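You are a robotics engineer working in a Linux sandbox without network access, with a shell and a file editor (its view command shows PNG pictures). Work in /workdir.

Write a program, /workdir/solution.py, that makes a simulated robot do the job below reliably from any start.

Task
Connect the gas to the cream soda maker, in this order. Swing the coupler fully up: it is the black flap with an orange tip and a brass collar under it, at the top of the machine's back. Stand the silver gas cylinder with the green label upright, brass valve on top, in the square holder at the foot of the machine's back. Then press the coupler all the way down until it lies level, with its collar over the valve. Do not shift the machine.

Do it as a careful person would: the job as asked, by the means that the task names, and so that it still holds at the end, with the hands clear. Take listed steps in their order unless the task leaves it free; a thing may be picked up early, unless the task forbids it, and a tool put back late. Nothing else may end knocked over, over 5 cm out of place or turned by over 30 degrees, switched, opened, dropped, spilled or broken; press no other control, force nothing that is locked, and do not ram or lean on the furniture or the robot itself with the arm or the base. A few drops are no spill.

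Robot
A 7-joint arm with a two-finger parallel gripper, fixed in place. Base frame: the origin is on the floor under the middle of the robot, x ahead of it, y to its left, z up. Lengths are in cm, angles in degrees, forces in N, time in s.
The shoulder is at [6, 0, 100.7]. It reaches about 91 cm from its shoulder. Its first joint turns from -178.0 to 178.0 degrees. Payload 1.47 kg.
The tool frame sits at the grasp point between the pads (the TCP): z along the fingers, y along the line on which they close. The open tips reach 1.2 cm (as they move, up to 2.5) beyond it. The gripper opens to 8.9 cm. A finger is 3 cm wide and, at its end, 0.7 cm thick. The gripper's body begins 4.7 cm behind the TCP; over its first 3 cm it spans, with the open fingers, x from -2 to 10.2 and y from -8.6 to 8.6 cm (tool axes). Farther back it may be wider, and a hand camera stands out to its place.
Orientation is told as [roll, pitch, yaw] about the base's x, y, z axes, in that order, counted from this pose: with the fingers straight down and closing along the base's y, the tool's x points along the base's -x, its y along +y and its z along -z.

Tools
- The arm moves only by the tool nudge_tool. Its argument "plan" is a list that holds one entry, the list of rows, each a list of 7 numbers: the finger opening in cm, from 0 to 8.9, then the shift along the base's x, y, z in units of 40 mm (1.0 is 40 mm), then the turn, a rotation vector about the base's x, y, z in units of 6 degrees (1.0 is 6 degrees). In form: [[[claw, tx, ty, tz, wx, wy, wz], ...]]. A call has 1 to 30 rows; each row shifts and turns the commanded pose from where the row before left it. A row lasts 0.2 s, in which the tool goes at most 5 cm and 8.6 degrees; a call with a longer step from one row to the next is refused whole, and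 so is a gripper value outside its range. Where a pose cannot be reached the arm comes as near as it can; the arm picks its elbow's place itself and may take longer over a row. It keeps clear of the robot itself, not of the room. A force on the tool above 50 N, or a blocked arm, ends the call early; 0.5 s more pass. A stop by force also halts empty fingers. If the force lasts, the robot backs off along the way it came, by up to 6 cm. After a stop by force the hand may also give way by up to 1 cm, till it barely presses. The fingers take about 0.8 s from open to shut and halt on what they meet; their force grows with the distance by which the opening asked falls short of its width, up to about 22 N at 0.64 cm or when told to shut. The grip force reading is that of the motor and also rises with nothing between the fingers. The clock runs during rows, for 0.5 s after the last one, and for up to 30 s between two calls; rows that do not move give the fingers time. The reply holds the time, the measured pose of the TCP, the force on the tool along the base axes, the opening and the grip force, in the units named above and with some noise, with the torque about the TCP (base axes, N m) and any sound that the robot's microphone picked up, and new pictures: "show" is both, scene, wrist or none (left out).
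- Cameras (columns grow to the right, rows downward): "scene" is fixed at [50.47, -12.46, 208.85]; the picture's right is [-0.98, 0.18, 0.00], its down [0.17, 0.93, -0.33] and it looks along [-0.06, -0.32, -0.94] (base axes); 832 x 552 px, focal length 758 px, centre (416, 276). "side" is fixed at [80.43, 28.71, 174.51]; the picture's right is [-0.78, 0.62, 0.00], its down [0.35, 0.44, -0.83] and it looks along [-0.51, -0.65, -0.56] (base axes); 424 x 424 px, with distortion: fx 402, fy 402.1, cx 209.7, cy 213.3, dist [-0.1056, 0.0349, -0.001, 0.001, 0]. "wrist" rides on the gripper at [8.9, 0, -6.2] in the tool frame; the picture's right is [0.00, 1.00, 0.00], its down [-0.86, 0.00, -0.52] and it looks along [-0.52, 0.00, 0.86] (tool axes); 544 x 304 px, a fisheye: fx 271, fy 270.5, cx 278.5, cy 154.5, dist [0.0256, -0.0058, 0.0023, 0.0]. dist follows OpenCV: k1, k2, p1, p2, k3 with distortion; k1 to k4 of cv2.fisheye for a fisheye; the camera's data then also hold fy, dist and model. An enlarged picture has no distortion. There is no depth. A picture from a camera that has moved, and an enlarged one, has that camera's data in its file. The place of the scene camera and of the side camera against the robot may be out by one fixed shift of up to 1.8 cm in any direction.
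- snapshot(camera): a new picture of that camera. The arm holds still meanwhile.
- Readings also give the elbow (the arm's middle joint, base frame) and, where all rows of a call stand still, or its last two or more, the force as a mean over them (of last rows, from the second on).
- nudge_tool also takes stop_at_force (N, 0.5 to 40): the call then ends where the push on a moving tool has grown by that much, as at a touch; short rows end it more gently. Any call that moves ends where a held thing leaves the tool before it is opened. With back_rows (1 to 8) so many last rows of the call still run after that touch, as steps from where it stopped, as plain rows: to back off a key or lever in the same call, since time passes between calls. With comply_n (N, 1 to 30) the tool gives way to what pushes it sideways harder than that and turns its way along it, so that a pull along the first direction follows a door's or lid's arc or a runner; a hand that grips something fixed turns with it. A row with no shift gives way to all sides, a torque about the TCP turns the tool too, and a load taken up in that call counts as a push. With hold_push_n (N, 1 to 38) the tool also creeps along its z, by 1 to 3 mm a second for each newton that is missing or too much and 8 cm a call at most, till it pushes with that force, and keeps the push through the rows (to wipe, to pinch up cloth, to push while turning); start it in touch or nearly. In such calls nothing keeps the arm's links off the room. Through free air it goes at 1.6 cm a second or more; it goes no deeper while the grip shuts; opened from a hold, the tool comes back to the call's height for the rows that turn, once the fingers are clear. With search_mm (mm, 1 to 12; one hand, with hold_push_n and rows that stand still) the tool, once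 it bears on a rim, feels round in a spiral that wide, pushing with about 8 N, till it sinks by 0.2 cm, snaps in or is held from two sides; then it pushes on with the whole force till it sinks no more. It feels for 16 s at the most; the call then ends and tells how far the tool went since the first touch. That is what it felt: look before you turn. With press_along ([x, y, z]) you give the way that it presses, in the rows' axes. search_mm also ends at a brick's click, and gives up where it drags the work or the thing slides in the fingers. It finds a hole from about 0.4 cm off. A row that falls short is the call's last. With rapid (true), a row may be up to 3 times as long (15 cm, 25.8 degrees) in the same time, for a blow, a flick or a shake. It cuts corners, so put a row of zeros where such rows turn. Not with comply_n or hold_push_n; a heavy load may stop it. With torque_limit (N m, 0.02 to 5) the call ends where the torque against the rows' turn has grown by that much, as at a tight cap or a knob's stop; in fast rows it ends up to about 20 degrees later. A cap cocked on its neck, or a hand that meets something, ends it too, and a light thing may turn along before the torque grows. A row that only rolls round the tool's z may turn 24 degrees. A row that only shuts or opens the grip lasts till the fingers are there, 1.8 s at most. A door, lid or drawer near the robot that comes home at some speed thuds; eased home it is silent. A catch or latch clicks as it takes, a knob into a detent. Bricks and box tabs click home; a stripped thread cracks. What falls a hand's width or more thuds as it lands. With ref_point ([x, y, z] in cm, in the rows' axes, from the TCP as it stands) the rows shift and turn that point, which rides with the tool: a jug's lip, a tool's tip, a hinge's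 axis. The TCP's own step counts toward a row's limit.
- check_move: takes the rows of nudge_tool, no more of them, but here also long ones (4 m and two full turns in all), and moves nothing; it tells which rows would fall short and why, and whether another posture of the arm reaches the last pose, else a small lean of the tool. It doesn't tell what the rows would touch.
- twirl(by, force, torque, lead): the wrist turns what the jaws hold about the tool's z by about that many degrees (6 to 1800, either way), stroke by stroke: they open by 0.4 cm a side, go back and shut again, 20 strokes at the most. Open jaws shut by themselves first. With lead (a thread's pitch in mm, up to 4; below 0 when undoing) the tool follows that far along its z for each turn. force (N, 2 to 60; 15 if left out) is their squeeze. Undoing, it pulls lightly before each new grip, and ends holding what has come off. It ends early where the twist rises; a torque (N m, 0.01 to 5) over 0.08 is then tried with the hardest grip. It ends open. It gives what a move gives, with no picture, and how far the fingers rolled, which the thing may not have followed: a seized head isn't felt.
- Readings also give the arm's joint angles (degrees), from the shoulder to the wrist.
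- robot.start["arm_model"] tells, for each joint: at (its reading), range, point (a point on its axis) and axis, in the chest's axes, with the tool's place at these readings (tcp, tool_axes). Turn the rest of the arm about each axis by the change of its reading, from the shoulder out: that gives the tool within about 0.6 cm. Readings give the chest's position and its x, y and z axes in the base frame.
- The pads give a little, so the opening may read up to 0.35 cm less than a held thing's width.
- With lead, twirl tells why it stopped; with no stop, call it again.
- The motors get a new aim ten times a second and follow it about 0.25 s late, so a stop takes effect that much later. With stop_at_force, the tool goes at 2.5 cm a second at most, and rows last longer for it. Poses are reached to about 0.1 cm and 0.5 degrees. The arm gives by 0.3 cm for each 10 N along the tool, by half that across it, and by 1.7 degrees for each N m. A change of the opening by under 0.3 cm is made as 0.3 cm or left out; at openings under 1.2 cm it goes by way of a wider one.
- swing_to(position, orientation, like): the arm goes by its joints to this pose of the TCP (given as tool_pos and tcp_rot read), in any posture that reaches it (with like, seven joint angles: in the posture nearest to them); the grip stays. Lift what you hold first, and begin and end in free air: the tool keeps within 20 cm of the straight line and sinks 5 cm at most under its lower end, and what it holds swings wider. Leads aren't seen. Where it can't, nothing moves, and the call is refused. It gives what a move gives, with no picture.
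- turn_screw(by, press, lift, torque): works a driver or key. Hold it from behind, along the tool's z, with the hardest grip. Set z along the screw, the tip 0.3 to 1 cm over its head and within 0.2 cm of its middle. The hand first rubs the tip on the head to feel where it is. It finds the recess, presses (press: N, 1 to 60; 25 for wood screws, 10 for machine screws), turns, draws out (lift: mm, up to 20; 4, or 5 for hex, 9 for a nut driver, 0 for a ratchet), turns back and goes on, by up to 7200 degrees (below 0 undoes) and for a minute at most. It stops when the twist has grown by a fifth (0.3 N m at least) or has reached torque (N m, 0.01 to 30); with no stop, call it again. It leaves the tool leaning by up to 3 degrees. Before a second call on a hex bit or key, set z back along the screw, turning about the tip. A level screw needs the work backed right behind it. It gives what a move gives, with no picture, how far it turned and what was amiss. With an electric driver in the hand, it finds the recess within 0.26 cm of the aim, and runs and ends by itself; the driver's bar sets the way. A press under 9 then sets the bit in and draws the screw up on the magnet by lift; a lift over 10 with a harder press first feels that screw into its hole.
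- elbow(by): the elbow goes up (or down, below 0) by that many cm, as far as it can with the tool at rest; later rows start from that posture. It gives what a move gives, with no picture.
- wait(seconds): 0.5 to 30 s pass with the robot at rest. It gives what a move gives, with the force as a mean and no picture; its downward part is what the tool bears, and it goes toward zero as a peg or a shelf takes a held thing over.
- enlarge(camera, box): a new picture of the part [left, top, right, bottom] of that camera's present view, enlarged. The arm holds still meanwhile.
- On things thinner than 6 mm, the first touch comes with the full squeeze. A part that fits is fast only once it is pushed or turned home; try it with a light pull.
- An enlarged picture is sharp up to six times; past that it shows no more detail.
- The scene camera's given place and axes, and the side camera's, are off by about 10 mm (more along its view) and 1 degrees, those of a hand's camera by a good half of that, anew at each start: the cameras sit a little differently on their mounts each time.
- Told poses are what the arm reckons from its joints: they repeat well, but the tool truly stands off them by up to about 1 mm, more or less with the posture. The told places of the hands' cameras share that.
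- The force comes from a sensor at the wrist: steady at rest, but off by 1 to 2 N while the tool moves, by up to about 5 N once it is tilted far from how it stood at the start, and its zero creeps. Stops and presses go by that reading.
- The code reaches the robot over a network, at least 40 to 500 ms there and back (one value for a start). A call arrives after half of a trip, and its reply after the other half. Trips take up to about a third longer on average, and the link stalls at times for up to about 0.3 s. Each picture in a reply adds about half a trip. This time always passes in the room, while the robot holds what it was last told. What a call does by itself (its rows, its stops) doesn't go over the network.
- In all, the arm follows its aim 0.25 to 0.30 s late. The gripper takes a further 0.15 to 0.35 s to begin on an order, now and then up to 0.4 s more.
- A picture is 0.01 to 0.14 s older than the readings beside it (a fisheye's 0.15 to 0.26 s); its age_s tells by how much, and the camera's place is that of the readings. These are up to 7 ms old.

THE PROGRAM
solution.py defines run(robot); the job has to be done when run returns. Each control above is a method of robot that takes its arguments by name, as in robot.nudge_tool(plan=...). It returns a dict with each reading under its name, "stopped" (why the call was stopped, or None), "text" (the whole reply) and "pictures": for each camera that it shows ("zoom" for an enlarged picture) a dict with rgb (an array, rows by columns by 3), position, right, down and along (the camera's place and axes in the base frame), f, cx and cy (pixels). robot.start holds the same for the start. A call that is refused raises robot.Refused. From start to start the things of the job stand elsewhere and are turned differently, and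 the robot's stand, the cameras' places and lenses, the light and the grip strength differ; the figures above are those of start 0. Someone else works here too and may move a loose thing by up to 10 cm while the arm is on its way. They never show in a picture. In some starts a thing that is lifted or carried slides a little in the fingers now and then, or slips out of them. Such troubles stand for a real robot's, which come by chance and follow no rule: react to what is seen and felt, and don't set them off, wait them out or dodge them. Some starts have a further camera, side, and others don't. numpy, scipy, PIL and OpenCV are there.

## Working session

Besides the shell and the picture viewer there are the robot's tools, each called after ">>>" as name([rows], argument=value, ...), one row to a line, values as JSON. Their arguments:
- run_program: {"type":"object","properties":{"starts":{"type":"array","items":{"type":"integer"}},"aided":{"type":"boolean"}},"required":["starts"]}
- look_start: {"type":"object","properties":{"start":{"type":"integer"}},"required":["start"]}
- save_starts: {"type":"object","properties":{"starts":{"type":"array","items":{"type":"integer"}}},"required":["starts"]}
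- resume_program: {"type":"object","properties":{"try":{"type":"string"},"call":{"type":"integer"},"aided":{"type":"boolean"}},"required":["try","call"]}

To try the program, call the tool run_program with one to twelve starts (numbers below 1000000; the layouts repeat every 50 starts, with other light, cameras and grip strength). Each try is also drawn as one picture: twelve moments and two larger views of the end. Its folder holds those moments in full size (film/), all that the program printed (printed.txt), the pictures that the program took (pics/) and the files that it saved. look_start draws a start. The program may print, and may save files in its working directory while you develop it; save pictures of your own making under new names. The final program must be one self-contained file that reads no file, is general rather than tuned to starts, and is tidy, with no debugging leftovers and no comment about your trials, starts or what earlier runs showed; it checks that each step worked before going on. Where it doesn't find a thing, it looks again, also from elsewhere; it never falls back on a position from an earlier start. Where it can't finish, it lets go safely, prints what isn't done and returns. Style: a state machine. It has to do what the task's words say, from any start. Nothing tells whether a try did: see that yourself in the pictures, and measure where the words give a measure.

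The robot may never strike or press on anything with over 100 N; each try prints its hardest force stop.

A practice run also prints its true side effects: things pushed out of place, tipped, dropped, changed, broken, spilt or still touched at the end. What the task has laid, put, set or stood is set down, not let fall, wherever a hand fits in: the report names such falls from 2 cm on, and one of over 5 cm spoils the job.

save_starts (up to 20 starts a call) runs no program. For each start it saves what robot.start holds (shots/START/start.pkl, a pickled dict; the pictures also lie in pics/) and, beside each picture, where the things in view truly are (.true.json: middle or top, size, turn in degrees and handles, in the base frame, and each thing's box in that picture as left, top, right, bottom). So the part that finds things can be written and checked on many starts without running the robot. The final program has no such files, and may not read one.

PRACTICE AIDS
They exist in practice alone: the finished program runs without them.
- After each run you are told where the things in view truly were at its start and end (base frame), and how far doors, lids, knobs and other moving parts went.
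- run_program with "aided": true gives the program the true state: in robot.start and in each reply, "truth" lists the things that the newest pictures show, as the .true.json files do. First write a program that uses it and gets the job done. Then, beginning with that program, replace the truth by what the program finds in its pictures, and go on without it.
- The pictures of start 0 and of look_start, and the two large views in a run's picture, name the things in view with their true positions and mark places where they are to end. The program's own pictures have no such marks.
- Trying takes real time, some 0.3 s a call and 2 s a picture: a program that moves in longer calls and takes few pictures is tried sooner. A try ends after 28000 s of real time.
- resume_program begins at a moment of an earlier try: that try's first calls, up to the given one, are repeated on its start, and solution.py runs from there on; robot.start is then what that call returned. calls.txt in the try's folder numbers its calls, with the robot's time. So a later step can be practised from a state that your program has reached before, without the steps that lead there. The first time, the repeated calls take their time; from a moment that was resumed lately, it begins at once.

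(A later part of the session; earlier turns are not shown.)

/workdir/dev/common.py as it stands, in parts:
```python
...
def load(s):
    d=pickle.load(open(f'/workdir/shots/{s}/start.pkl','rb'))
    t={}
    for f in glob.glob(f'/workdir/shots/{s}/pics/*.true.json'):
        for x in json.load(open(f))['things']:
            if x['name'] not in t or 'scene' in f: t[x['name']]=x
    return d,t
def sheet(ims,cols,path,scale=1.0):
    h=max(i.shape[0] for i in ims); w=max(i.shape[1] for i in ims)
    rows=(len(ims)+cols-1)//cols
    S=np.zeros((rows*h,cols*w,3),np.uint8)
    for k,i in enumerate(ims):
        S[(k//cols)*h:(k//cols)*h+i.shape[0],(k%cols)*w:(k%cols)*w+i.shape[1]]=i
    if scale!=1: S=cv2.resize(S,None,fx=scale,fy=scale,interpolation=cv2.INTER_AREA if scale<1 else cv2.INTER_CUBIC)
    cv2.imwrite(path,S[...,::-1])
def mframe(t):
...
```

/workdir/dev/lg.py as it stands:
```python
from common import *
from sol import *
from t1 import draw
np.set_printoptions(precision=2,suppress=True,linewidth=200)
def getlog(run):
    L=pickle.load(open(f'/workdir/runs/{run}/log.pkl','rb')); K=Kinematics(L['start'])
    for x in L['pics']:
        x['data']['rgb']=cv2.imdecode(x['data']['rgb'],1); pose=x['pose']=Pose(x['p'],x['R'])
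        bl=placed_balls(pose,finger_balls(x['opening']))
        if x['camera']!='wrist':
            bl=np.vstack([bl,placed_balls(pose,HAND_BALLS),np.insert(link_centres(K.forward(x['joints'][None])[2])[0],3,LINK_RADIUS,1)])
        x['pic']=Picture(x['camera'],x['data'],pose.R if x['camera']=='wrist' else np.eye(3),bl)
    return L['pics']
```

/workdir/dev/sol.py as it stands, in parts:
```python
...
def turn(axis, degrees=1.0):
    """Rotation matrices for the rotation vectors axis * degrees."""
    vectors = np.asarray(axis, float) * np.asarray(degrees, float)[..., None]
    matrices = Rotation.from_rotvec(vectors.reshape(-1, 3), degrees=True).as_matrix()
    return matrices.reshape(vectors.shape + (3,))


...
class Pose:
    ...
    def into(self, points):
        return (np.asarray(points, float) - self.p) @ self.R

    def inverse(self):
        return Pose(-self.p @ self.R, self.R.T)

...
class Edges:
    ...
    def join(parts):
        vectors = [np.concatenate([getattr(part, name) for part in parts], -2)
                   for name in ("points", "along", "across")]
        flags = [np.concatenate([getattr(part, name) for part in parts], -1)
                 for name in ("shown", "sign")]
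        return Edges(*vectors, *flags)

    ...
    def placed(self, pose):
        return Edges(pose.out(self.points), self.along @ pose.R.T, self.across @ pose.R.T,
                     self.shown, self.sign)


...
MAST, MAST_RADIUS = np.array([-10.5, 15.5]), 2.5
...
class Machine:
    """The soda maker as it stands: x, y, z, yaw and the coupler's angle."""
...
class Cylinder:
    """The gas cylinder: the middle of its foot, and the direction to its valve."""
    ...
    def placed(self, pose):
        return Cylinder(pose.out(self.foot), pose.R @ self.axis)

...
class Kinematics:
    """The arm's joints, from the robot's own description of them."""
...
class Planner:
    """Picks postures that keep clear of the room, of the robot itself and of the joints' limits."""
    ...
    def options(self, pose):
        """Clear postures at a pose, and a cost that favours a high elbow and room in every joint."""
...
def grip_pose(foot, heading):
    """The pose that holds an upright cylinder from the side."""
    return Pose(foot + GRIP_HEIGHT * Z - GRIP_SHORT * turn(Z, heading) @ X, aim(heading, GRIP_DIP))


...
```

View /workdir/dev/a.png

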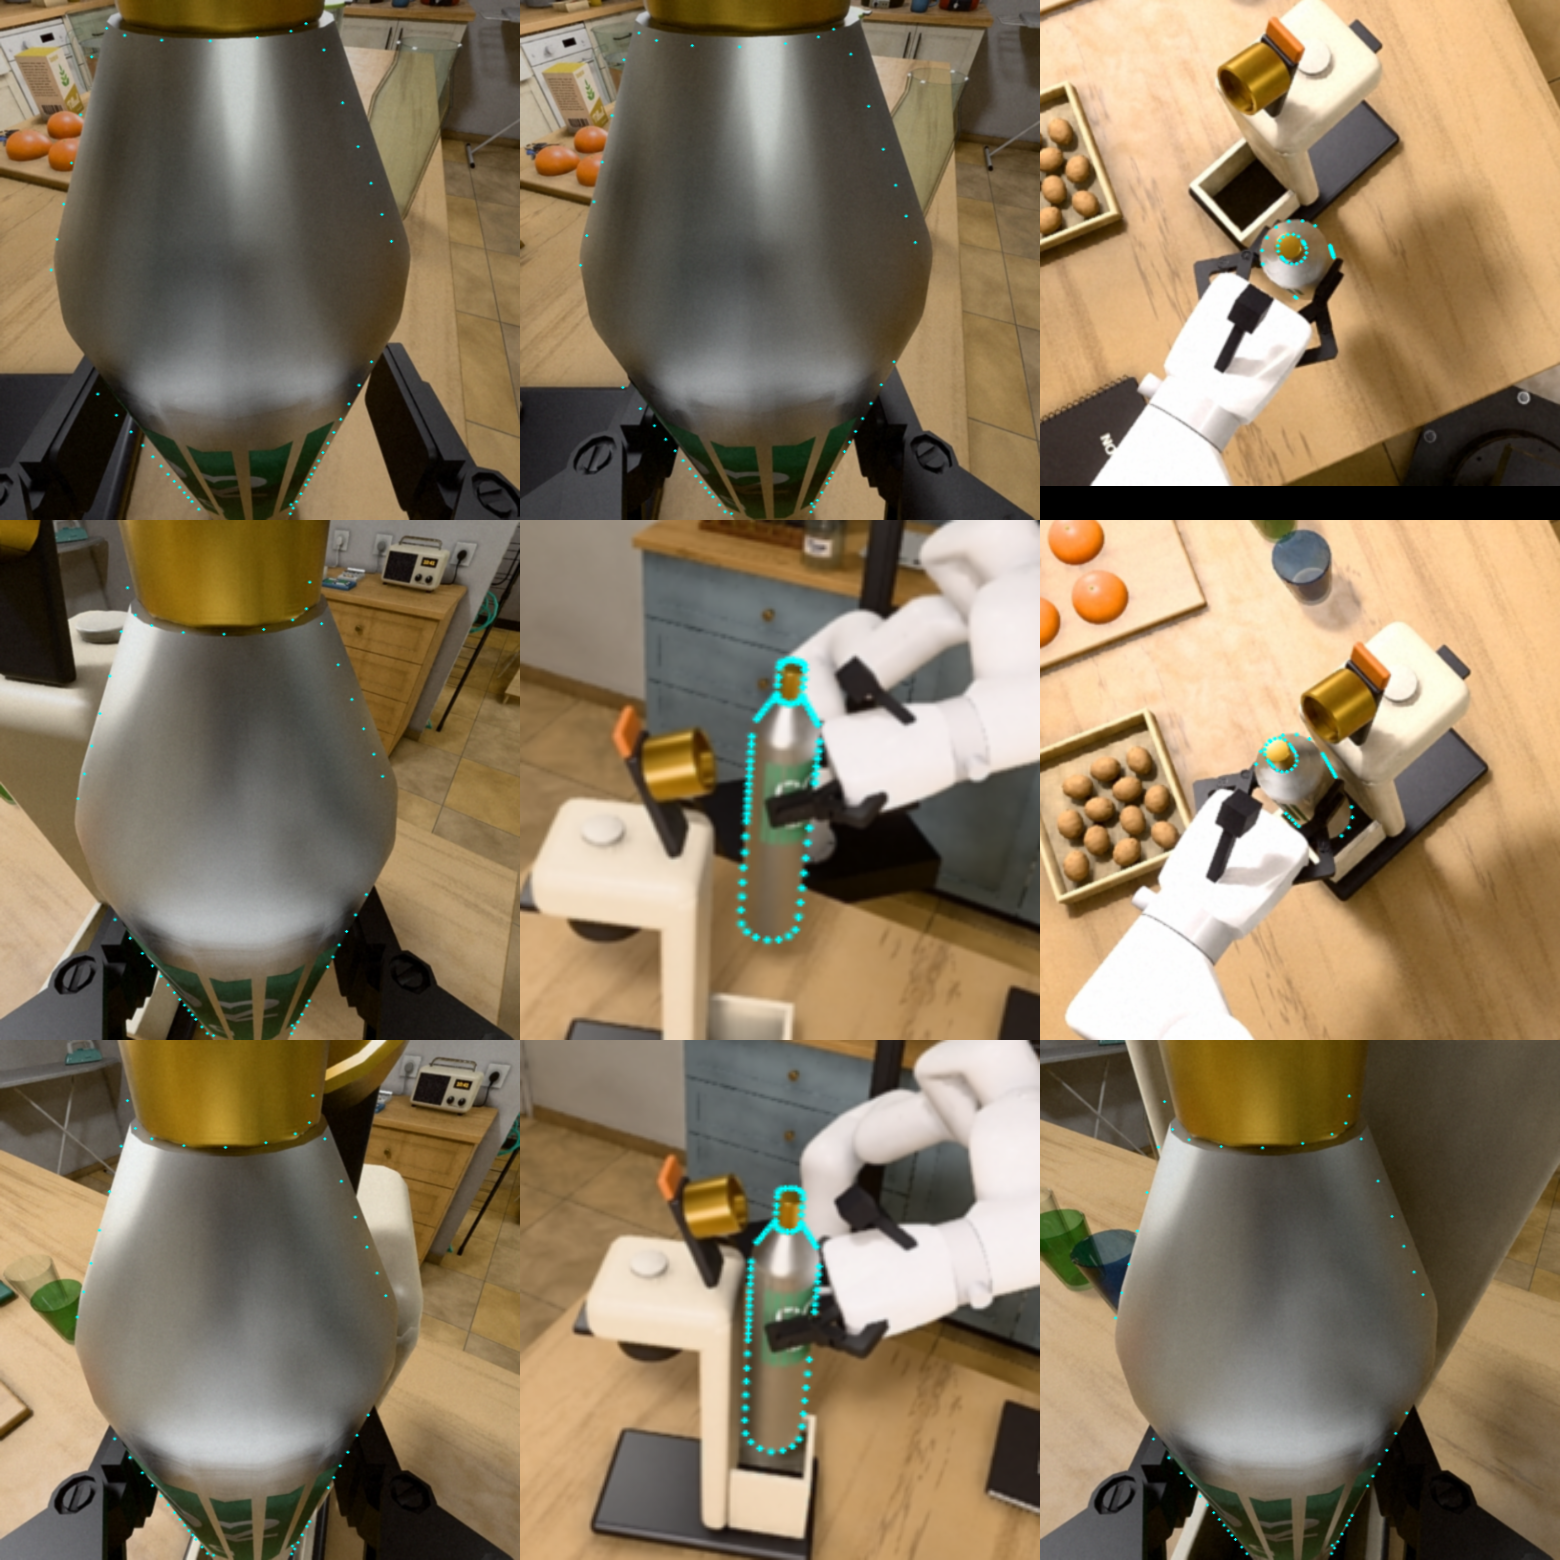

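```bash
cd /workdir/runs; grep -l "left the tool" */*.txt; for f in 008_start16 009_start16; do echo $f; ls $f; cut -c1-250 $f/printed.txt | tail -25; done
```

```text
009_start16/printed.txt
008_start16
calls.txt
film
film.png
pics
printed.txt
solution.py
up 95 [-1.85 -5.87 46.63] q [ 35.  38.  72.  69. -50.  15.  14.] F [ 0.15 -0.16  0.5 ] el [-59.  10.  33.] th 97.4 []
up 100 [-1.78 -6.58 46.71] q [ 35.  39.  73.  68. -50.  16.  12.] F [0.01 0.32 0.3 ] el [-58.  10.  32.] th 100.6 []
up 105 [-1.79 -7.37 46.5 ] q [ 36.  40.  73.  67. -50.  16.  11.] F [0.26 0.44 0.2 ] el [-58.  10.  32.] th 105.3 []
up 108 [-1.82 -7.9  46.59] q [ 36.  41.  73.  66. -49.  16.  10.] F [0.01 0.32 0.1 ] el [-58.   9.  32.] th 107.8 []
up 110 [-1.76 -8.2  46.49] q [ 36.  42.  74.  65. -49.  17.   8.] F [0.42 0.27 0.5 ] el [-58.   9.  32.] th 109.6 []
off [-1.76 -6.83 46.89] q [ 36.  39.  73.  67. -49.  16.  12.] F [-0.2   0.61  0.1 ] el [-58.  10.  32.] th 109.7 []
off [-11.37  -4.25  48.3 ] q [  0.  32.  98.  91. -46.  12.  15.] F [-0.17 -0.47  0.2 ] el [-69.  12.  36.] th 109.6 []
behind [ -1.8  -13.    44.77] q [ 38.  48.  75.  59. -47.  18.   0.] F [-0.25  0.2   0.1 ] el [-57.   7.  29.] th 109.6 []
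down 110 [ -1.76 -11.46  45.23] q [ 37.  47.  76.  61. -50.  18.   4.] F [-0.09  0.03  0.6 ] el [-57.   8.  30.] th 105.5 []
down 105 [ -1.84 -10.68  45.73] q [ 37.  46.  75.  62. -50.  18.   5.] F [ 0.21 -0.29  0.3 ] el [-57.   8.  30.] th 101.5 []
down 100 [-1.77 -9.67 46.09] q [ 37.  44.  74.  63. -50.  18.   8.] F [-0.14 -0.38 -0.1 ] el [-58.   9.  31.] th 95.9 []
down 85 [-1.85 -7.01 46.9 ] q [ 36.  40.  73.  66. -50.  16.  12.] F [-0.17 -0.47  0.3 ] el [-58.  10.  32.] th 82.2 []
down 70 [-1.75 -4.26 46.67] q [ 34.  36.  72.  71. -51.  14.  16.] F [-0.03 -0.09  0.4 ] el [-59.  11.  33.] th 67.4 []
down 55 [-1.77 -1.84 46.14] q [ 34.  31.  69.  76. -52.  10.  23.] F [ 0.12 -0.26  0.2 ] el [-60.  12.  35.] th 55.4 []
down 40 [-1.83  0.77 44.73] q [ 33.  26.  66.  81. -53.   6.  29.] F [ 0.02 -0.54  0.2 ] el [-60.  14.  36.] th 40.1 []
down 25 [-1.76  2.93 42.66] q [ 36.  21.  59.  86. -55.   1.  37.] F [ 0.15 -0.48  0.2 ] el [-61.  16.  37.] th 25.3 []
down 15 [-1.82  3.77 41.1 ] q [ 39.  19.  54.  88. -61.  -2.  45.] F [-0.07 -0.19  0.4 ] el [-61.  17.  37.] th 15.0 []
down 10 [-1.71  4.26 39.88] q [ 43.  17.  47.  89. -64.  -4.  51.] F [-0.28  0.1   0.5 ] el [-60.  18.  38.] th 0.9 []
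down 6 [-1.85  4.5  39.4 ] q [ 46.  16.  43.  90. -66.  -6.  54.] F [ 0.09 -0.03  0.1 ] el [-60.  18.  38.] th 0.9 []
down 3 [-1.83  4.64 38.73] q [ 50.  15.  37.  90. -70.  -8.  59.] F [ 0.21 -0.29  0.5 ] el [-60.  19.  38.] th 0.9 []
down 0 [-1.79  4.82 38.23] q [ 54.  15.  32.  89. -73.  -9.  64.] F [-0.02 -0.63  1.  ] el [-60.  19.  38.] th 0.6 []
down -2 [-1.74  4.89 38.11] q [ 59.  14.  26.  88. -77. -10.  69.] F [ 1.04 -0.06  3.5 ] el [-59.  20.  38.] th 0.1 []
down -3 [-1.76  4.91 37.79] q [ 64.  14.  20.  87. -81. -11.  74.] F [1.91 0.26 4.5 ] el [-59.  20.  38.] th -1.5 []
down -4 [-1.76  4.91 37.68] q [ 67.  14.  16.  86. -85. -11.  79.] F [2.91 0.11 6.1 ] el [-59.  20.  38.] th -2.2 []
off [-1.87  4.88 40.07] q [ 45.  15.  45.  91. -59.  -5.  48.] F [ 0.02 -0.54  0.6 ] el [-60.  19.  38.] th -3.0 ['heard: click']
009_start16
calls.txt
film
film.png
pics
printed.txt
solution.py
lift [-15.9 -32.2  20.1] e0.1 q [  43   35   28   78 -111   25  102] F [ -0.3  -0.2 -10.1] el [-58.   9.  32.] wr [-33. -14.  28.] t 44.6 
w [-15.9 -32.3  20.1]  q [  43   35   28   78 -111   25  102] F [ -0.3   0.  -10.1] el [-58.   9.  32.] wr [-33. -14.  28.] t 46.5 
[-0.04, 0.06, 0.04]
out [-20.  -24.3  20. ] e0.0 q [  40   17   29  101 -116   26  117] F [ -0.4  -0.4 -10.1] el [-62.  16.  37.] wr [-36.  -6.  30.] t 48.3 
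STOP stopped in row 12: the held thing left the tool; the commanded pose is now the measured one
mid [-17.4  -3.4  27.2] e12.1 q [ 51  -4  41 114 -85  49 105] F [0.1 0.1 0.2] el [-65.  28.  40.] wr [-32.  16.  35.] t 51.8 thud
front [-2.2  8.2 31.6] e0.1 q [ 84  33  46  69 -98  90  94] F [ 0.1 -0.1  0.5] el [-50.  22.  33.] wr [-16.  29.  38.] t 54.8 
above [-0.   0.6 31.2] e0.4 q [  81   39   43   61 -101   83   89] F [-0.1  0.1  0.5] el [-48.  20.  31.] wr [-14.  22.  37.] t 57.6 
[-17.72  -9.07  15.  ] 0
in [-0.1  0.4 19.9] e0.1 q [  77   40   43   76 -104   81  104] F [0.  0.1 0.2] el [-48.  18.  31.] wr [-13.  21.  28.] t 63.4 
down [-0.1  0.4 17.5] e0.0 q [  77   41   42   77 -104   81  107] F [-0.1  0.1  0.2] el [-48.  18.  30.] wr [-13.  21.  26.] t 67.4 
open [-0.1  0.5 17.5]  q [  77   41   42   77 -105   81  106] F [ 0.1 -0.1  0.3] el [-48.  18.  30.] wr [-13.  21.  26.] t 69.3 
back [-3.2 12.1 17.6] e0.1 q [ 84  35  45  87 -99  92 113] F [-0.1 -0.4  0.4] el [-49.  22.  33.] wr [-16.  33.  27.] t 71.9 
[-17.72  -9.07  15.  ] 0
rise [-14.   12.   43.9] e0.1 q [ 62 -18  36 106 -69  36  82] F [ 0.1 -0.1  0.2] el [-69.  33.  40.] wr [-36.  26.  46.] t 75.0 
behind [ -1.8 -13.   44.6] e0.2 q [100  33 -41  56  82  32 -62] F [ 0.5 -0.3  0.2] el [-50.  20.  33.] wr [-24.  -0.  45.] t 81.2 
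down [-1.8  4.3 40.2]  q [131  14 -39  86  85   4 -77] F [ 0.1 -0.   0.2] el [-57.  28.  38.] wr [-24.  18.  42.] t 86.6 
press 4 0.9 [-1.7  4.6 38.9]  q [130  14 -38  87  90   3 -82] F [ 0.3 -0.   0.2] el [-57.  28.  38.] wr [-24.  18.  41.] t 89.1 
press 1 0.9 [-1.8  4.8 38.3]  q [130  14 -37  87  92   3 -84] F [0.  0.  0.5] el [-57.  28.  38.] wr [-24.  19.  41.] t 90.5 
press -1 0.4 [-1.8  4.8 38.2]  q [129  14 -37  87  97   3 -89] F [ 0.4 -0.5  2.4] el [-57.  28.  38.] wr [-23.  18.  41.] t 91.8 
press -3 -1.6 [-1.8  4.8 37.8]  q [129  14 -37  87  98   3 -90] F [ 2.  -1.3  4.6] el [-57.  28.  38.] wr [-23.  19.  41.] t 93.2 
press -4 -2.4 [-1.8  4.8 37.7]  q [129  14 -36  87  98   2 -90] F [ 1.9 -2.1  6.4] el [-57.  28.  38.] wr [-23.  19.  41.] t 94.5 click
press -5 -3.0 [-1.8  4.9 37.5]  q [129  14 -36  87 100   2 -93] F [ 0.9 -2.   9. ] el [-57.  28.  38.] wr [-23.  19.  41.] t 95.7 
press -6 -3.0 [-1.8  4.9 37.5]  q [129  14 -36  87 101   3 -93] F [ 2.6 -3.6 12.4] el [-57.  28.  38.] wr [-23.  18.  41.] t 97.2 
off [-11.3   7.6  40.8]  q [114 -10 -15 114  46  -6 -48] F [ 0.1 -0.   0.4] el [-69.  26.  40.] wr [-34.  20.  40.] t 99.9 
```

```bash
cd /workdir/runs; grep -n "headings\|==\|->" 015_start13/full.txt | cut -c1-200; grep -n "grasp_" -A 40 015_start5/full.txt | grep "#" | cut -c1-170 | grep -v pic; python - <<'EOF'
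import sys; sys.path.insert(0,'/workdir/dev')
from common import *
for s in range(30):
    d,t=load(s); o,M,yaw=mframe(t); c=np.array(t['spare gas cylinder']['centre'])
    f=lambda p:((np.array(p)-o)@M)[:2].round(0)
    print(s,yaw,'origin',o[:2],'shoulder',f([6,0,100]),'mast',f([-10.5,15.5,0]),'cyl',f(c),'scene cam',np.round(d['pictures']['scene']['position']), 'tool',np.round(d['tool_pos']))
EOF
```

```text
1:== locate_
13:   -> State.SURVEY machine [ -2.49  58.49  90.   109.61  -3.  ] cyl (array([-32.11,  24.93,  93.  ]), array([-21.67,  39.16,   3.  ])) cpu 1.3
14:== survey_
32:   -> State.RAISE machine [ -1.67  58.75  89.99 110.1   -3.04] cyl (array([-32.11,  24.93,  93.  ]), array([-21.3 ,  40.21,   3.01])) cpu 1.4
33:== raise_
46:   -> State.FIND machine [ -1.65  58.77  89.99 110.08 109.96] cyl (array([-32.11,  24.93,  93.  ]), array([-21.32,  40.22,   3.01])) cpu 0.7
47:== find_
54:   -> State.GRASP machine [ -1.65  58.77  89.99 110.08 109.96] cyl (array([33.74, 39.57, 89.99]), array([-30.19, -26.65,   0.  ])) cpu 0.9
55:== grasp_
56:   headings [(-120, 7), (-105, 6), (-90, 6), (-75, 5), (-60, 4), (-45, 3), (-30, 3), (-15, 4), (0, 5), (15, 7), (30, 11)]
72:   -> State.FIND machine [ -1.65  58.77  89.99 110.08 109.96] cyl (array([33.74, 39.57, 89.99]), array([-30.19, -26.65,   0.  ])) cpu 7.7
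73:== find_
80:   -> State.GRASP machine [ -1.65  58.77  89.99 110.08 109.96] cyl (array([33.69, 39.53, 89.99]), array([-30.2 , -26.59,   0.  ])) cpu 0.9
81:== grasp_
82:   headings [(-120, 7), (-105, 6), (-90, 6), (-75, 5), (-60, 4), (-45, 3), (-30, 3), (-15, 4), (0, 5), (15, 7), (30, 11)]
98:   -> State.FIND machine [ -1.65  58.77  89.99 110.08 109.96] cyl (array([33.69, 39.53, 89.99]), array([-30.2 , -26.59,   0.  ])) cpu 7.6
99:== find_
106:   -> State.GRASP machine [ -1.65  58.77  89.99 110.08 109.96] cyl (array([33.7 , 39.53, 89.99]), array([-30.21, -26.6 ,   0.  ])) cpu 1.0
107:== grasp_
108:   headings [(-120, 7), (-105, 6), (-90, 6), (-75, 5), (-60, 4), (-45, 3), (-30, 3), (-15, 4), (0, 5), (15, 7), (30, 11)]
124:   -> State.FIND machine [ -1.65  58.77  89.99 110.08 109.96] cyl (array([33.7 , 39.53, 89.99]), array([-30.21, -26.6 ,   0.  ])) cpu 8.0
125:== find_
132:   -> State.GRASP machine [ -1.65  58.77  89.99 110.08 109.96] cyl (array([33.71, 39.55, 89.99]), array([-30.2 , -26.61,   0.  ])) cpu 1.0
133:== grasp_
134:   headings [(-120, 7), (-105, 6), (-90, 6), (-75, 5), (-60, 4), (-45, 3), (-30, 3), (-15, 4), (0, 5), (15, 7), (30, 11)]
150:   -> State.FIND machine [ -1.65  58.77  89.99 110.08 109.96] cyl (array([33.71, 39.55, 89.99]), array([-30.2 , -26.61,   0.  ])) cpu 7.5
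151:== find_
158:   -> State.GRASP machine [ -1.65  58.77  89.99 110.08 109.96] cyl (array([33.7 , 39.54, 89.99]), array([-30.2, -26.6,   0. ])) cpu 1.0
159:== grasp_
160:   headings [(-120, 7), (-105, 6), (-90, 6), (-75, 5), (-60, 4), (-45, 3), (-30, 3), (-15, 4), (0, 5), (15, 7), (30, 11)]
176:   -> State.FIND machine [ -1.65  58.77  89.99 110.08 109.96] cyl (array([33.7 , 39.54, 89.99]), array([-30.2, -26.6,   0. ])) cpu 8.3
177:== find_
184:   -> State.GRASP machine [ -1.65  58.77  89.99 110.08 109.96] cyl (array([33.7 , 39.53, 89.99]), array([-30.21, -26.6 ,   0.  ])) cpu 1.0
46-   #27 swing t=47.1 [-23.65 -13.31  46.69] [ 66 -37 -36 121 -21  12   0] F [0.7 0.3 0.1] T [0.   0.03 0.01] w 8.88 off-like 2   
47-   #28 swing t=48.9 [-32.71 -23.02  39.33] [ 68 -44 -51 124 -62  14  31] F [0.2 0.1 0.5] T [ 0.    0.06 -0.01] w 8.88 off-like 3   
51-   #30 nudge t=52.1 [-32.79 -22.81  30.36] [ 50 -29 -51 134 -72 -10  45] F [0.4 0.1 0.4] T [-0.02  0.07  0.  ] w 8.88 rows 10  
55-   #32 nudge t=54.8 [-32.08 -23.53  23.04] [ 25 -12 -33 142 -50 -33  31] F [ 0.5  0.2 -0.1] T [0.02 0.01 0.  ] w 8.88 rows 8  
59-   #34 nudge t=57.1 [-29.25 -26.28  19.52] [ 26   0 -32 138 -42 -40  28] F [0.4 0.3 0.3] T [-0.01  0.05 -0.03] w 8.88 rows 6  
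63-   #36 nudge t=59.3 [-26.52 -29.01  16.89] [ 26  11 -31 132 -38 -44  28] F [0.4 0.2 0. ] T [ 0.01  0.02 -0.01] w 8.88 rows 5  
65-   #38 nudge t=61.8 [-26.54 -28.97  16.9 ] [ 26  11 -31 132 -38 -44  28] F [ 0.1 -0.2  0.2] T [0.19 0.05 0.05] w 5.91 rows 1  
69-   #42 nudge t=65.2 [-26.45 -29.    20.01] [ 25   7 -30 130 -43 -39  33] F [  0.5   0.3 -10.3] T [-0.01  0.07 -0.02] w 5.91 rows 3  
0 -25.0 origin [ 60.4 -36.8] shoulder [-65.  10.] mast [-86.  17.] cyl [ -7. -28.] scene cam [ 50. -12. 209.] tool [ 31.   9. 123.]
1 -25.0 origin [ 60.4 -29.8] shoulder [-62.   4.] mast [-83.  11.] cyl [ -1. -28.] scene cam [ 41. -19. 206.] tool [ 33.  -2. 123.]
2 -25.0 origin [ 49.8 -40.4] shoulder [-57.  18.] mast [-78.  25.] cyl [-20. -24.] scene cam [ 30. -21. 207.] tool [ 32.   5. 123.]
3 20.0 origin [63.8  1.7] shoulder [-55.  18.] mast [-65.  38.] cyl [-21. -10.] scene cam [ 42. -13. 207.] tool [ 33.  -2. 123.]
4 65.0 origin [43.9 46.3] shoulder [-58.  15.] mast [-51.  36.] cyl [-29. -10.] scene cam [ 31.  33. 209.] tool [ 32.   6. 123.]
5 65.0 origin [51.  46.3] shoulder [-61.  21.] mast [-54.  43.] cyl [-26. -29.] scene cam [ 22.   4. 206.] tool [ 33.   2. 123.]
6 20.0 origin [68.8  1.7] shoulder [-60.  20.] mast [-70.  40.] cyl [-34. -22.] scene cam [ 52. -11. 212.] tool [ 33.  -3. 123.]
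7 -25.0 origin [ 46.3 -51. ] shoulder [-58.  29.] mast [-80.  36.] cyl [-32. -25.] scene cam [ 21. -27. 207.] tool [ 33.   1. 123.]
8 20.0 origin [63.8 -8.3] shoulder [-51.  28.] mast [-62.  48.] cyl [-27. -16.] scene cam [ 35. -26. 206.] tool [ 42.   9. 123.]
9 -25.0 origin [ 53.3 -43.9] shoulder [-61.  20.] mast [-83.  27.] cyl [-23. -30.] scene cam [ 18. -41. 209.] tool [ 32.   5. 123.]
10 -25.0 origin [ 60.4 -29.8] shoulder [-62.   4.] mast [-83.  11.] cyl [-14. -32.] scene cam [ 40. -12. 209.] tool [ 33.  -3. 123.]
11 65.0 origin [51.  39.2] shoulder [-55.  24.] mast [-47.  46.] cyl [-28. -22.] scene cam [ 33.   6. 208.] tool [ 33.   1. 123.]
12 20.0 origin [68.8 -3.3] shoulder [-58.  25.] mast [-68.  45.] cyl [-28. -29.] scene cam [ 47.  12. 205.] tool [ 32.  -5. 123.]
13 110.0 origin [-1.7 58.8] shoulder [-58.  13.] mast [-38.  23.] cyl [-30. -27.] scene cam [ -5.  22. 209.] tool [ 30.  11. 123.]
14 20.0 origin [68.8 16.7] shoulder [-65.   6.] mast [-75.  26.] cyl [-33. -28.] scene cam [ 42.  29. 207.] tool [ 32.   3. 123.]
15 110.0 origin [13.3 68.8] shoulder [-62.  30.] mast [-42.  41.] cyl [-12. -24.] scene cam [  4.  32. 212.] tool [ 32.   7. 123.]
16 110.0 origin [ 8.3 73.8] shoulder [-69.  27.] mast [-48.  38.] cyl [-16. -33.] scene cam [ 11.  48. 217.] tool [ 31.   9. 123.]
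17 110.0 origin [13.3 68.8] shoulder [-62.  30.] mast [-42.  41.] cyl [-14. -27.] scene cam [ 14.  45. 214.] tool [ 32.   7. 123.]
18 -25.0 origin [ 46.3 -51. ] shoulder [-58.  29.] mast [-80.  36.] cyl [-19. -24.] scene cam [  9. -27. 204.] tool [ 33.   1. 123.]
19 -25.0 origin [ 32.1 -58.1] shoulder [-48.  42.] mast [-70.  49.] cyl [-15. -27.] scene cam [ 16. -42. 207.] tool [ 32.  -5. 123.]
20 110.0 origin [18.3 63.8] shoulder [-56.  33.] mast [-36.  44.] cyl [-33. -22.] scene cam [ 32.  46. 214.] tool [ 32.   4. 123.]
21 65.0 origin [36.8 53.3] shoulder [-61.   5.] mast [-54.  27.] cyl [-32. -25.] scene cam [ 23.  11. 210.] tool [ 31.   9. 123.]
22 65.0 origin [40.4 42.7] shoulder [-53.  13.] mast [-46.  35.] cyl [-29. -12.] scene cam [ 23.  36. 208.] tool [ 32.   5. 123.]
23 20.0 origin [63.8  1.7] shoulder [-55.  18.] mast [-65.  38.] cyl [-19. -26.] scene cam [ 41. -21. 208.] tool [ 33.  -3. 123.]
24 -25.0 origin [ 46.3 -43.9] shoulder [-55.  23.] mast [-77.  30.] cyl [-29. -23.] scene cam [ 24. -28. 208.] tool [ 33.   3. 123.]
25 65.0 origin [36.8 53.3] shoulder [-61.   5.] mast [-54.  27.] cyl [-21. -23.] scene cam [ 39.  11. 206.] tool [ 31.   9. 123.]
26 -25.0 origin [ 53.3 -36.8] shoulder [-58.  13.] mast [-80.  20.] cyl [-29. -14.] scene cam [ 45.  -1. 204.] tool [ 32.   8. 123.]
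27 20 origin [68.70423068  6.63282663] shoulder [-61.  15.] mast [-71.  35.] cyl [-34. -24.] scene cam [ 25. -27. 208.] tool [ 33.  -1. 123.]
28 -25.0 origin [ 46.3 -51. ] shoulder [-58.  29.] mast [-80.  36.] cyl [ -4. -29.] scene cam [ 12. -56. 204.] tool [ 33.   2. 123.]
29 20.0 origin [63.8 11.7] shoulder [-58.   9.] mast [-69.  29.] cyl [-21. -11.] scene cam [ 42.  -3. 207.] tool [ 33.   3. 123.]
```

```bash
cd /workdir/dev; cat > k5.py <<'EOF'
from lg import *
d,t=load(13); K=Kinematics(d); print(K.limits.T)
def mach(yaw,sx,sy):
    o=np.array([6,0,90.])-turn(Z,yaw)@[sx,sy,0]; return Machine([*o,yaw,110])
held=Cylinder([0,0,0]).placed(grip_pose(np.zeros(3),0).inverse())
for sx,sy in ((-58,13),(-53,13),(-61,5),(-55,6),(-65,6),(-51,28),(-48,42),(-56,33)):
    m=mach(110,sx,sy); P=Planner(K,[m],6,held); print('shoulder',sx,sy,'mast',m.frame.into([*MAST,90])[:2].round())
    for foot in ((0,0,2),(0,0,15),(-5,1.2,15),(-13,1.2,15),(-14,1.2,3)):
        row=[]
        for h in (-105,-90,-75,-65,-50,-35,-20,0):
            j,c=P.options(m.frame@grip_pose(np.array(foot,float),h)); row.append('%3d/%3.0f'%(len(j),min(c,default=-1)))
        print('   ',foot,' '.join(row))
EOF
python k5.py; cd ..; python - <<'EOF'
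import sys; sys.path.insert(0,'/workdir/dev')
from common import *
import glob
fs=sorted(glob.glob('/workdir/runs/015_start13/film/*'))
print(fs)
ims=[cv2.resize(load(s)[0]['pictures']['side']['rgb'],(636,636)) for s in (13,20,16,21)]+[cv2.resize(load(s)[0]['pictures']['scene']['rgb'],(636,422)) for s in (13,20)]
sheet(ims,3,'/workdir/dev/a.png')
EOF
```

```text
[[-175. -116. -175.   -3. -175.  -95. -175.]
 [ 175.  118.  175.  181.  175.  178.  175.]]
shoulder -58 13 mast [-38.  23.]
    (0, 0, 2)  38/ 12  40/  6  50/  4  47/  3  54/  2  92/  0 198/  0 270/  0
    (0, 0, 15)   0/ -1  54/  5  54/  4  51/  3  53/  2  66/  1 265/  0 287/  0
    (-5, 1.2, 15)  54/ 10  68/  5  67/  6  52/  8  52/  7  55/  2 235/  0 313/  0
    (-13, 1.2, 15)  89/  9  92/ 12  56/ 21   0/ -1   0/ -1  66/  4 173/  1 264/  1
    (-14, 1.2, 3)  61/ 10  70/ 10  65/ 20   6/ 38   0/ -1  78/  4 187/  1 347/  0
shoulder -53 13 mast [-33.  23.]
    (0, 0, 2)  46/  6  54/  4  55/  5  45/  5  50/  4  80/  0 214/  0 284/  0
    (0, 0, 15)  56/  8  65/  5  62/  5  49/  7  51/  5  61/  1 265/  0 311/  0
    (-5, 1.2, 15)  73/  6  86/  8  65/ 14  48/ 17  18/ 15  63/  3 200/  1 283/  0
    (-13, 1.2, 15)  78/ 14  85/ 28   0/ -1   0/ -1   0/ -1  76/  4 148/  2 239/  1
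    (-14, 1.2, 3)  38/  9  47/ 21  24/ 27   0/ -1   0/ -1 168/  6 217/  3 369/  4
shoulder -61 5 mast [-41.  15.]
    (0, 0, 2)   0/ -1  36/ 15  52/  6  64/  6  74/  5  66/  3 119/  1 284/  1
    (0, 0, 15)   0/ -1   0/ -1  58/  7  61/  6  51/  5  59/  3  74/  1 359/  0
    (-5, 1.2, 15)   0/ -1  46/ 14  84/ 10  83/ 12  56/ 15  49/ 11  54/  2 334/  0
    (-13, 1.2, 15)  73/ 18 105/ 12  95/ 17  61/ 21  10/ 31   0/ -1  60/  8 218/  1
    (-14, 1.2, 3)  61/ 11 104/ 12 110/ 19  66/ 16  86/ 17   0/ -1  57/  9 192/  2
shoulder -55 6 mast [-35.  16.]
    (0, 0, 2)  50/ 17  60/  7  76/  7  66/ 10  80/ 13  54/  7 103/  0 245/  0
    (0, 0, 15)   0/ -1  65/  9  81/  8  76/ 11  48/ 14  49/  8  73/  1 410/  0
    (-5, 1.2, 15)  52/ 20  98/ 13  94/ 17  77/ 21   2/ 33   0/ -1  62/  3 280/  1
    (-13, 1.2, 15)  76/ 13 111/ 15  65/ 21  46/ 20   0/ -1   0/ -1  93/  7 197/  2
    (-14, 1.2, 3)  46/ 11  76/ 16  64/ 16  75/ 15  28/ 20   0/ -1 149/  8 241/  4
shoulder -65 6 mast [-45.  16.]
    (0, 0, 2)   0/ -1  18/ 24  32/  7  52/  5  61/  4  74/  2 150/  1 291/  1
    (0, 0, 15)   0/ -1   0/ -1  38/ 11  45/  5  47/  3  67/  2  86/  1 408/  0
    (-5, 1.2, 15)   0/ -1  16/ 22  63/  7  62/  6  54/  6  56/  4  72/  1 404/  0
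    (-13, 1.2, 15)  30/ 20  83/ 12  98/ 14  80/ 17  40/ 22  19/ 15  66/  2 315/  0
    (-14, 1.2, 3)  73/ 12  88/  8  80/ 14  92/ 17  75/ 19  16/ 15  66/  2 235/  0
shoulder -51 28 mast [-31.  38.]
    (0, 0, 2)  42/  5  42/  3  52/  1  56/  0 112/  0 207/  0 300/  0 366/  0
    (0, 0, 15)  58/  3  54/  2  46/  0  62/  0  90/  0 413/  0 388/  0 187/  0
    (-5, 1.2, 15)  66/  3  60/  2  53/  1  61/  2 109/  1 412/  0 333/  0 218/  0
    (-13, 1.2, 15)  74/  3  62/  2  58/  1  71/  2 187/  2 219/  1 261/  1 208/  0
    (-14, 1.2, 3)  56/  2  51/  2  40/  2  47/  1 248/  2 309/  2 350/  0 247/  0
shoulder -48 42 mast [-28.  52.]
    (0, 0, 2)  39/  2  72/  1  65/  1  99/  0 249/  0 340/  1 385/  0 212/  1
    (0, 0, 15)  53/  2  50/  1  90/  0 110/  0 406/  0 406/  0 238/  0 193/  1
    (-5, 1.2, 15)  54/  1  68/  0  76/  0 120/  0 381/  0 418/  0 266/  0 177/  0
    (-13, 1.2, 15)  82/  0  67/  0  88/  0 230/  0 311/  0 313/  0 239/  0 192/  0
    (-14, 1.2, 3)  49/  0  44/  0  90/  0 181/  0 306/  0 376/  0 325/  0 229/  0
shoulder -56 33 mast [-36.  43.]
    (0, 0, 2)  36/  5  39/  3  53/  1  72/  1 140/  1 247/  1 317/  1 222/  1
    (0, 0, 15)  48/  5  48/  2  42/  2  85/  0 117/  0 421/  0 342/  0 167/  0
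    (-5, 1.2, 15)  53/  4  49/  2  60/  1  66/  0 119/  0 420/  0 341/  0 168/  0
    (-13, 1.2, 15)  61/  3  59/  0  58/  0  75/  0 263/  0 325/  0 285/  0 204/  0
    (-14, 1.2, 3)  49/  1  48/  2  46/  0  67/  0 219/  0 307/  0 352/  0 243/  0
['/workdir/runs/015_start13/film/00_0s.png', '/workdir/runs/015_start13/film/01_6s.png', '/workdir/runs/015_start13/film/02_12s.png', '/workdir/runs/015_start13/film/03_23s.png', '/workdir/runs/015_start13/film/04_30s.png', '/workdir/runs/015_start13/film/05_36s.png', '/workdir/runs/015_start13/film/06_44s.png', '/workdir/runs/015_start13/film/07_57s.png', '/workdir/runs/015_start13/film/08_69s.png', '/workdir/runs/015_start13/film/09_92s.png', '/workdir/runs/015_start13/film/10_104s.png', '/workdir/runs/015_start13/film/11_107s.png']
```

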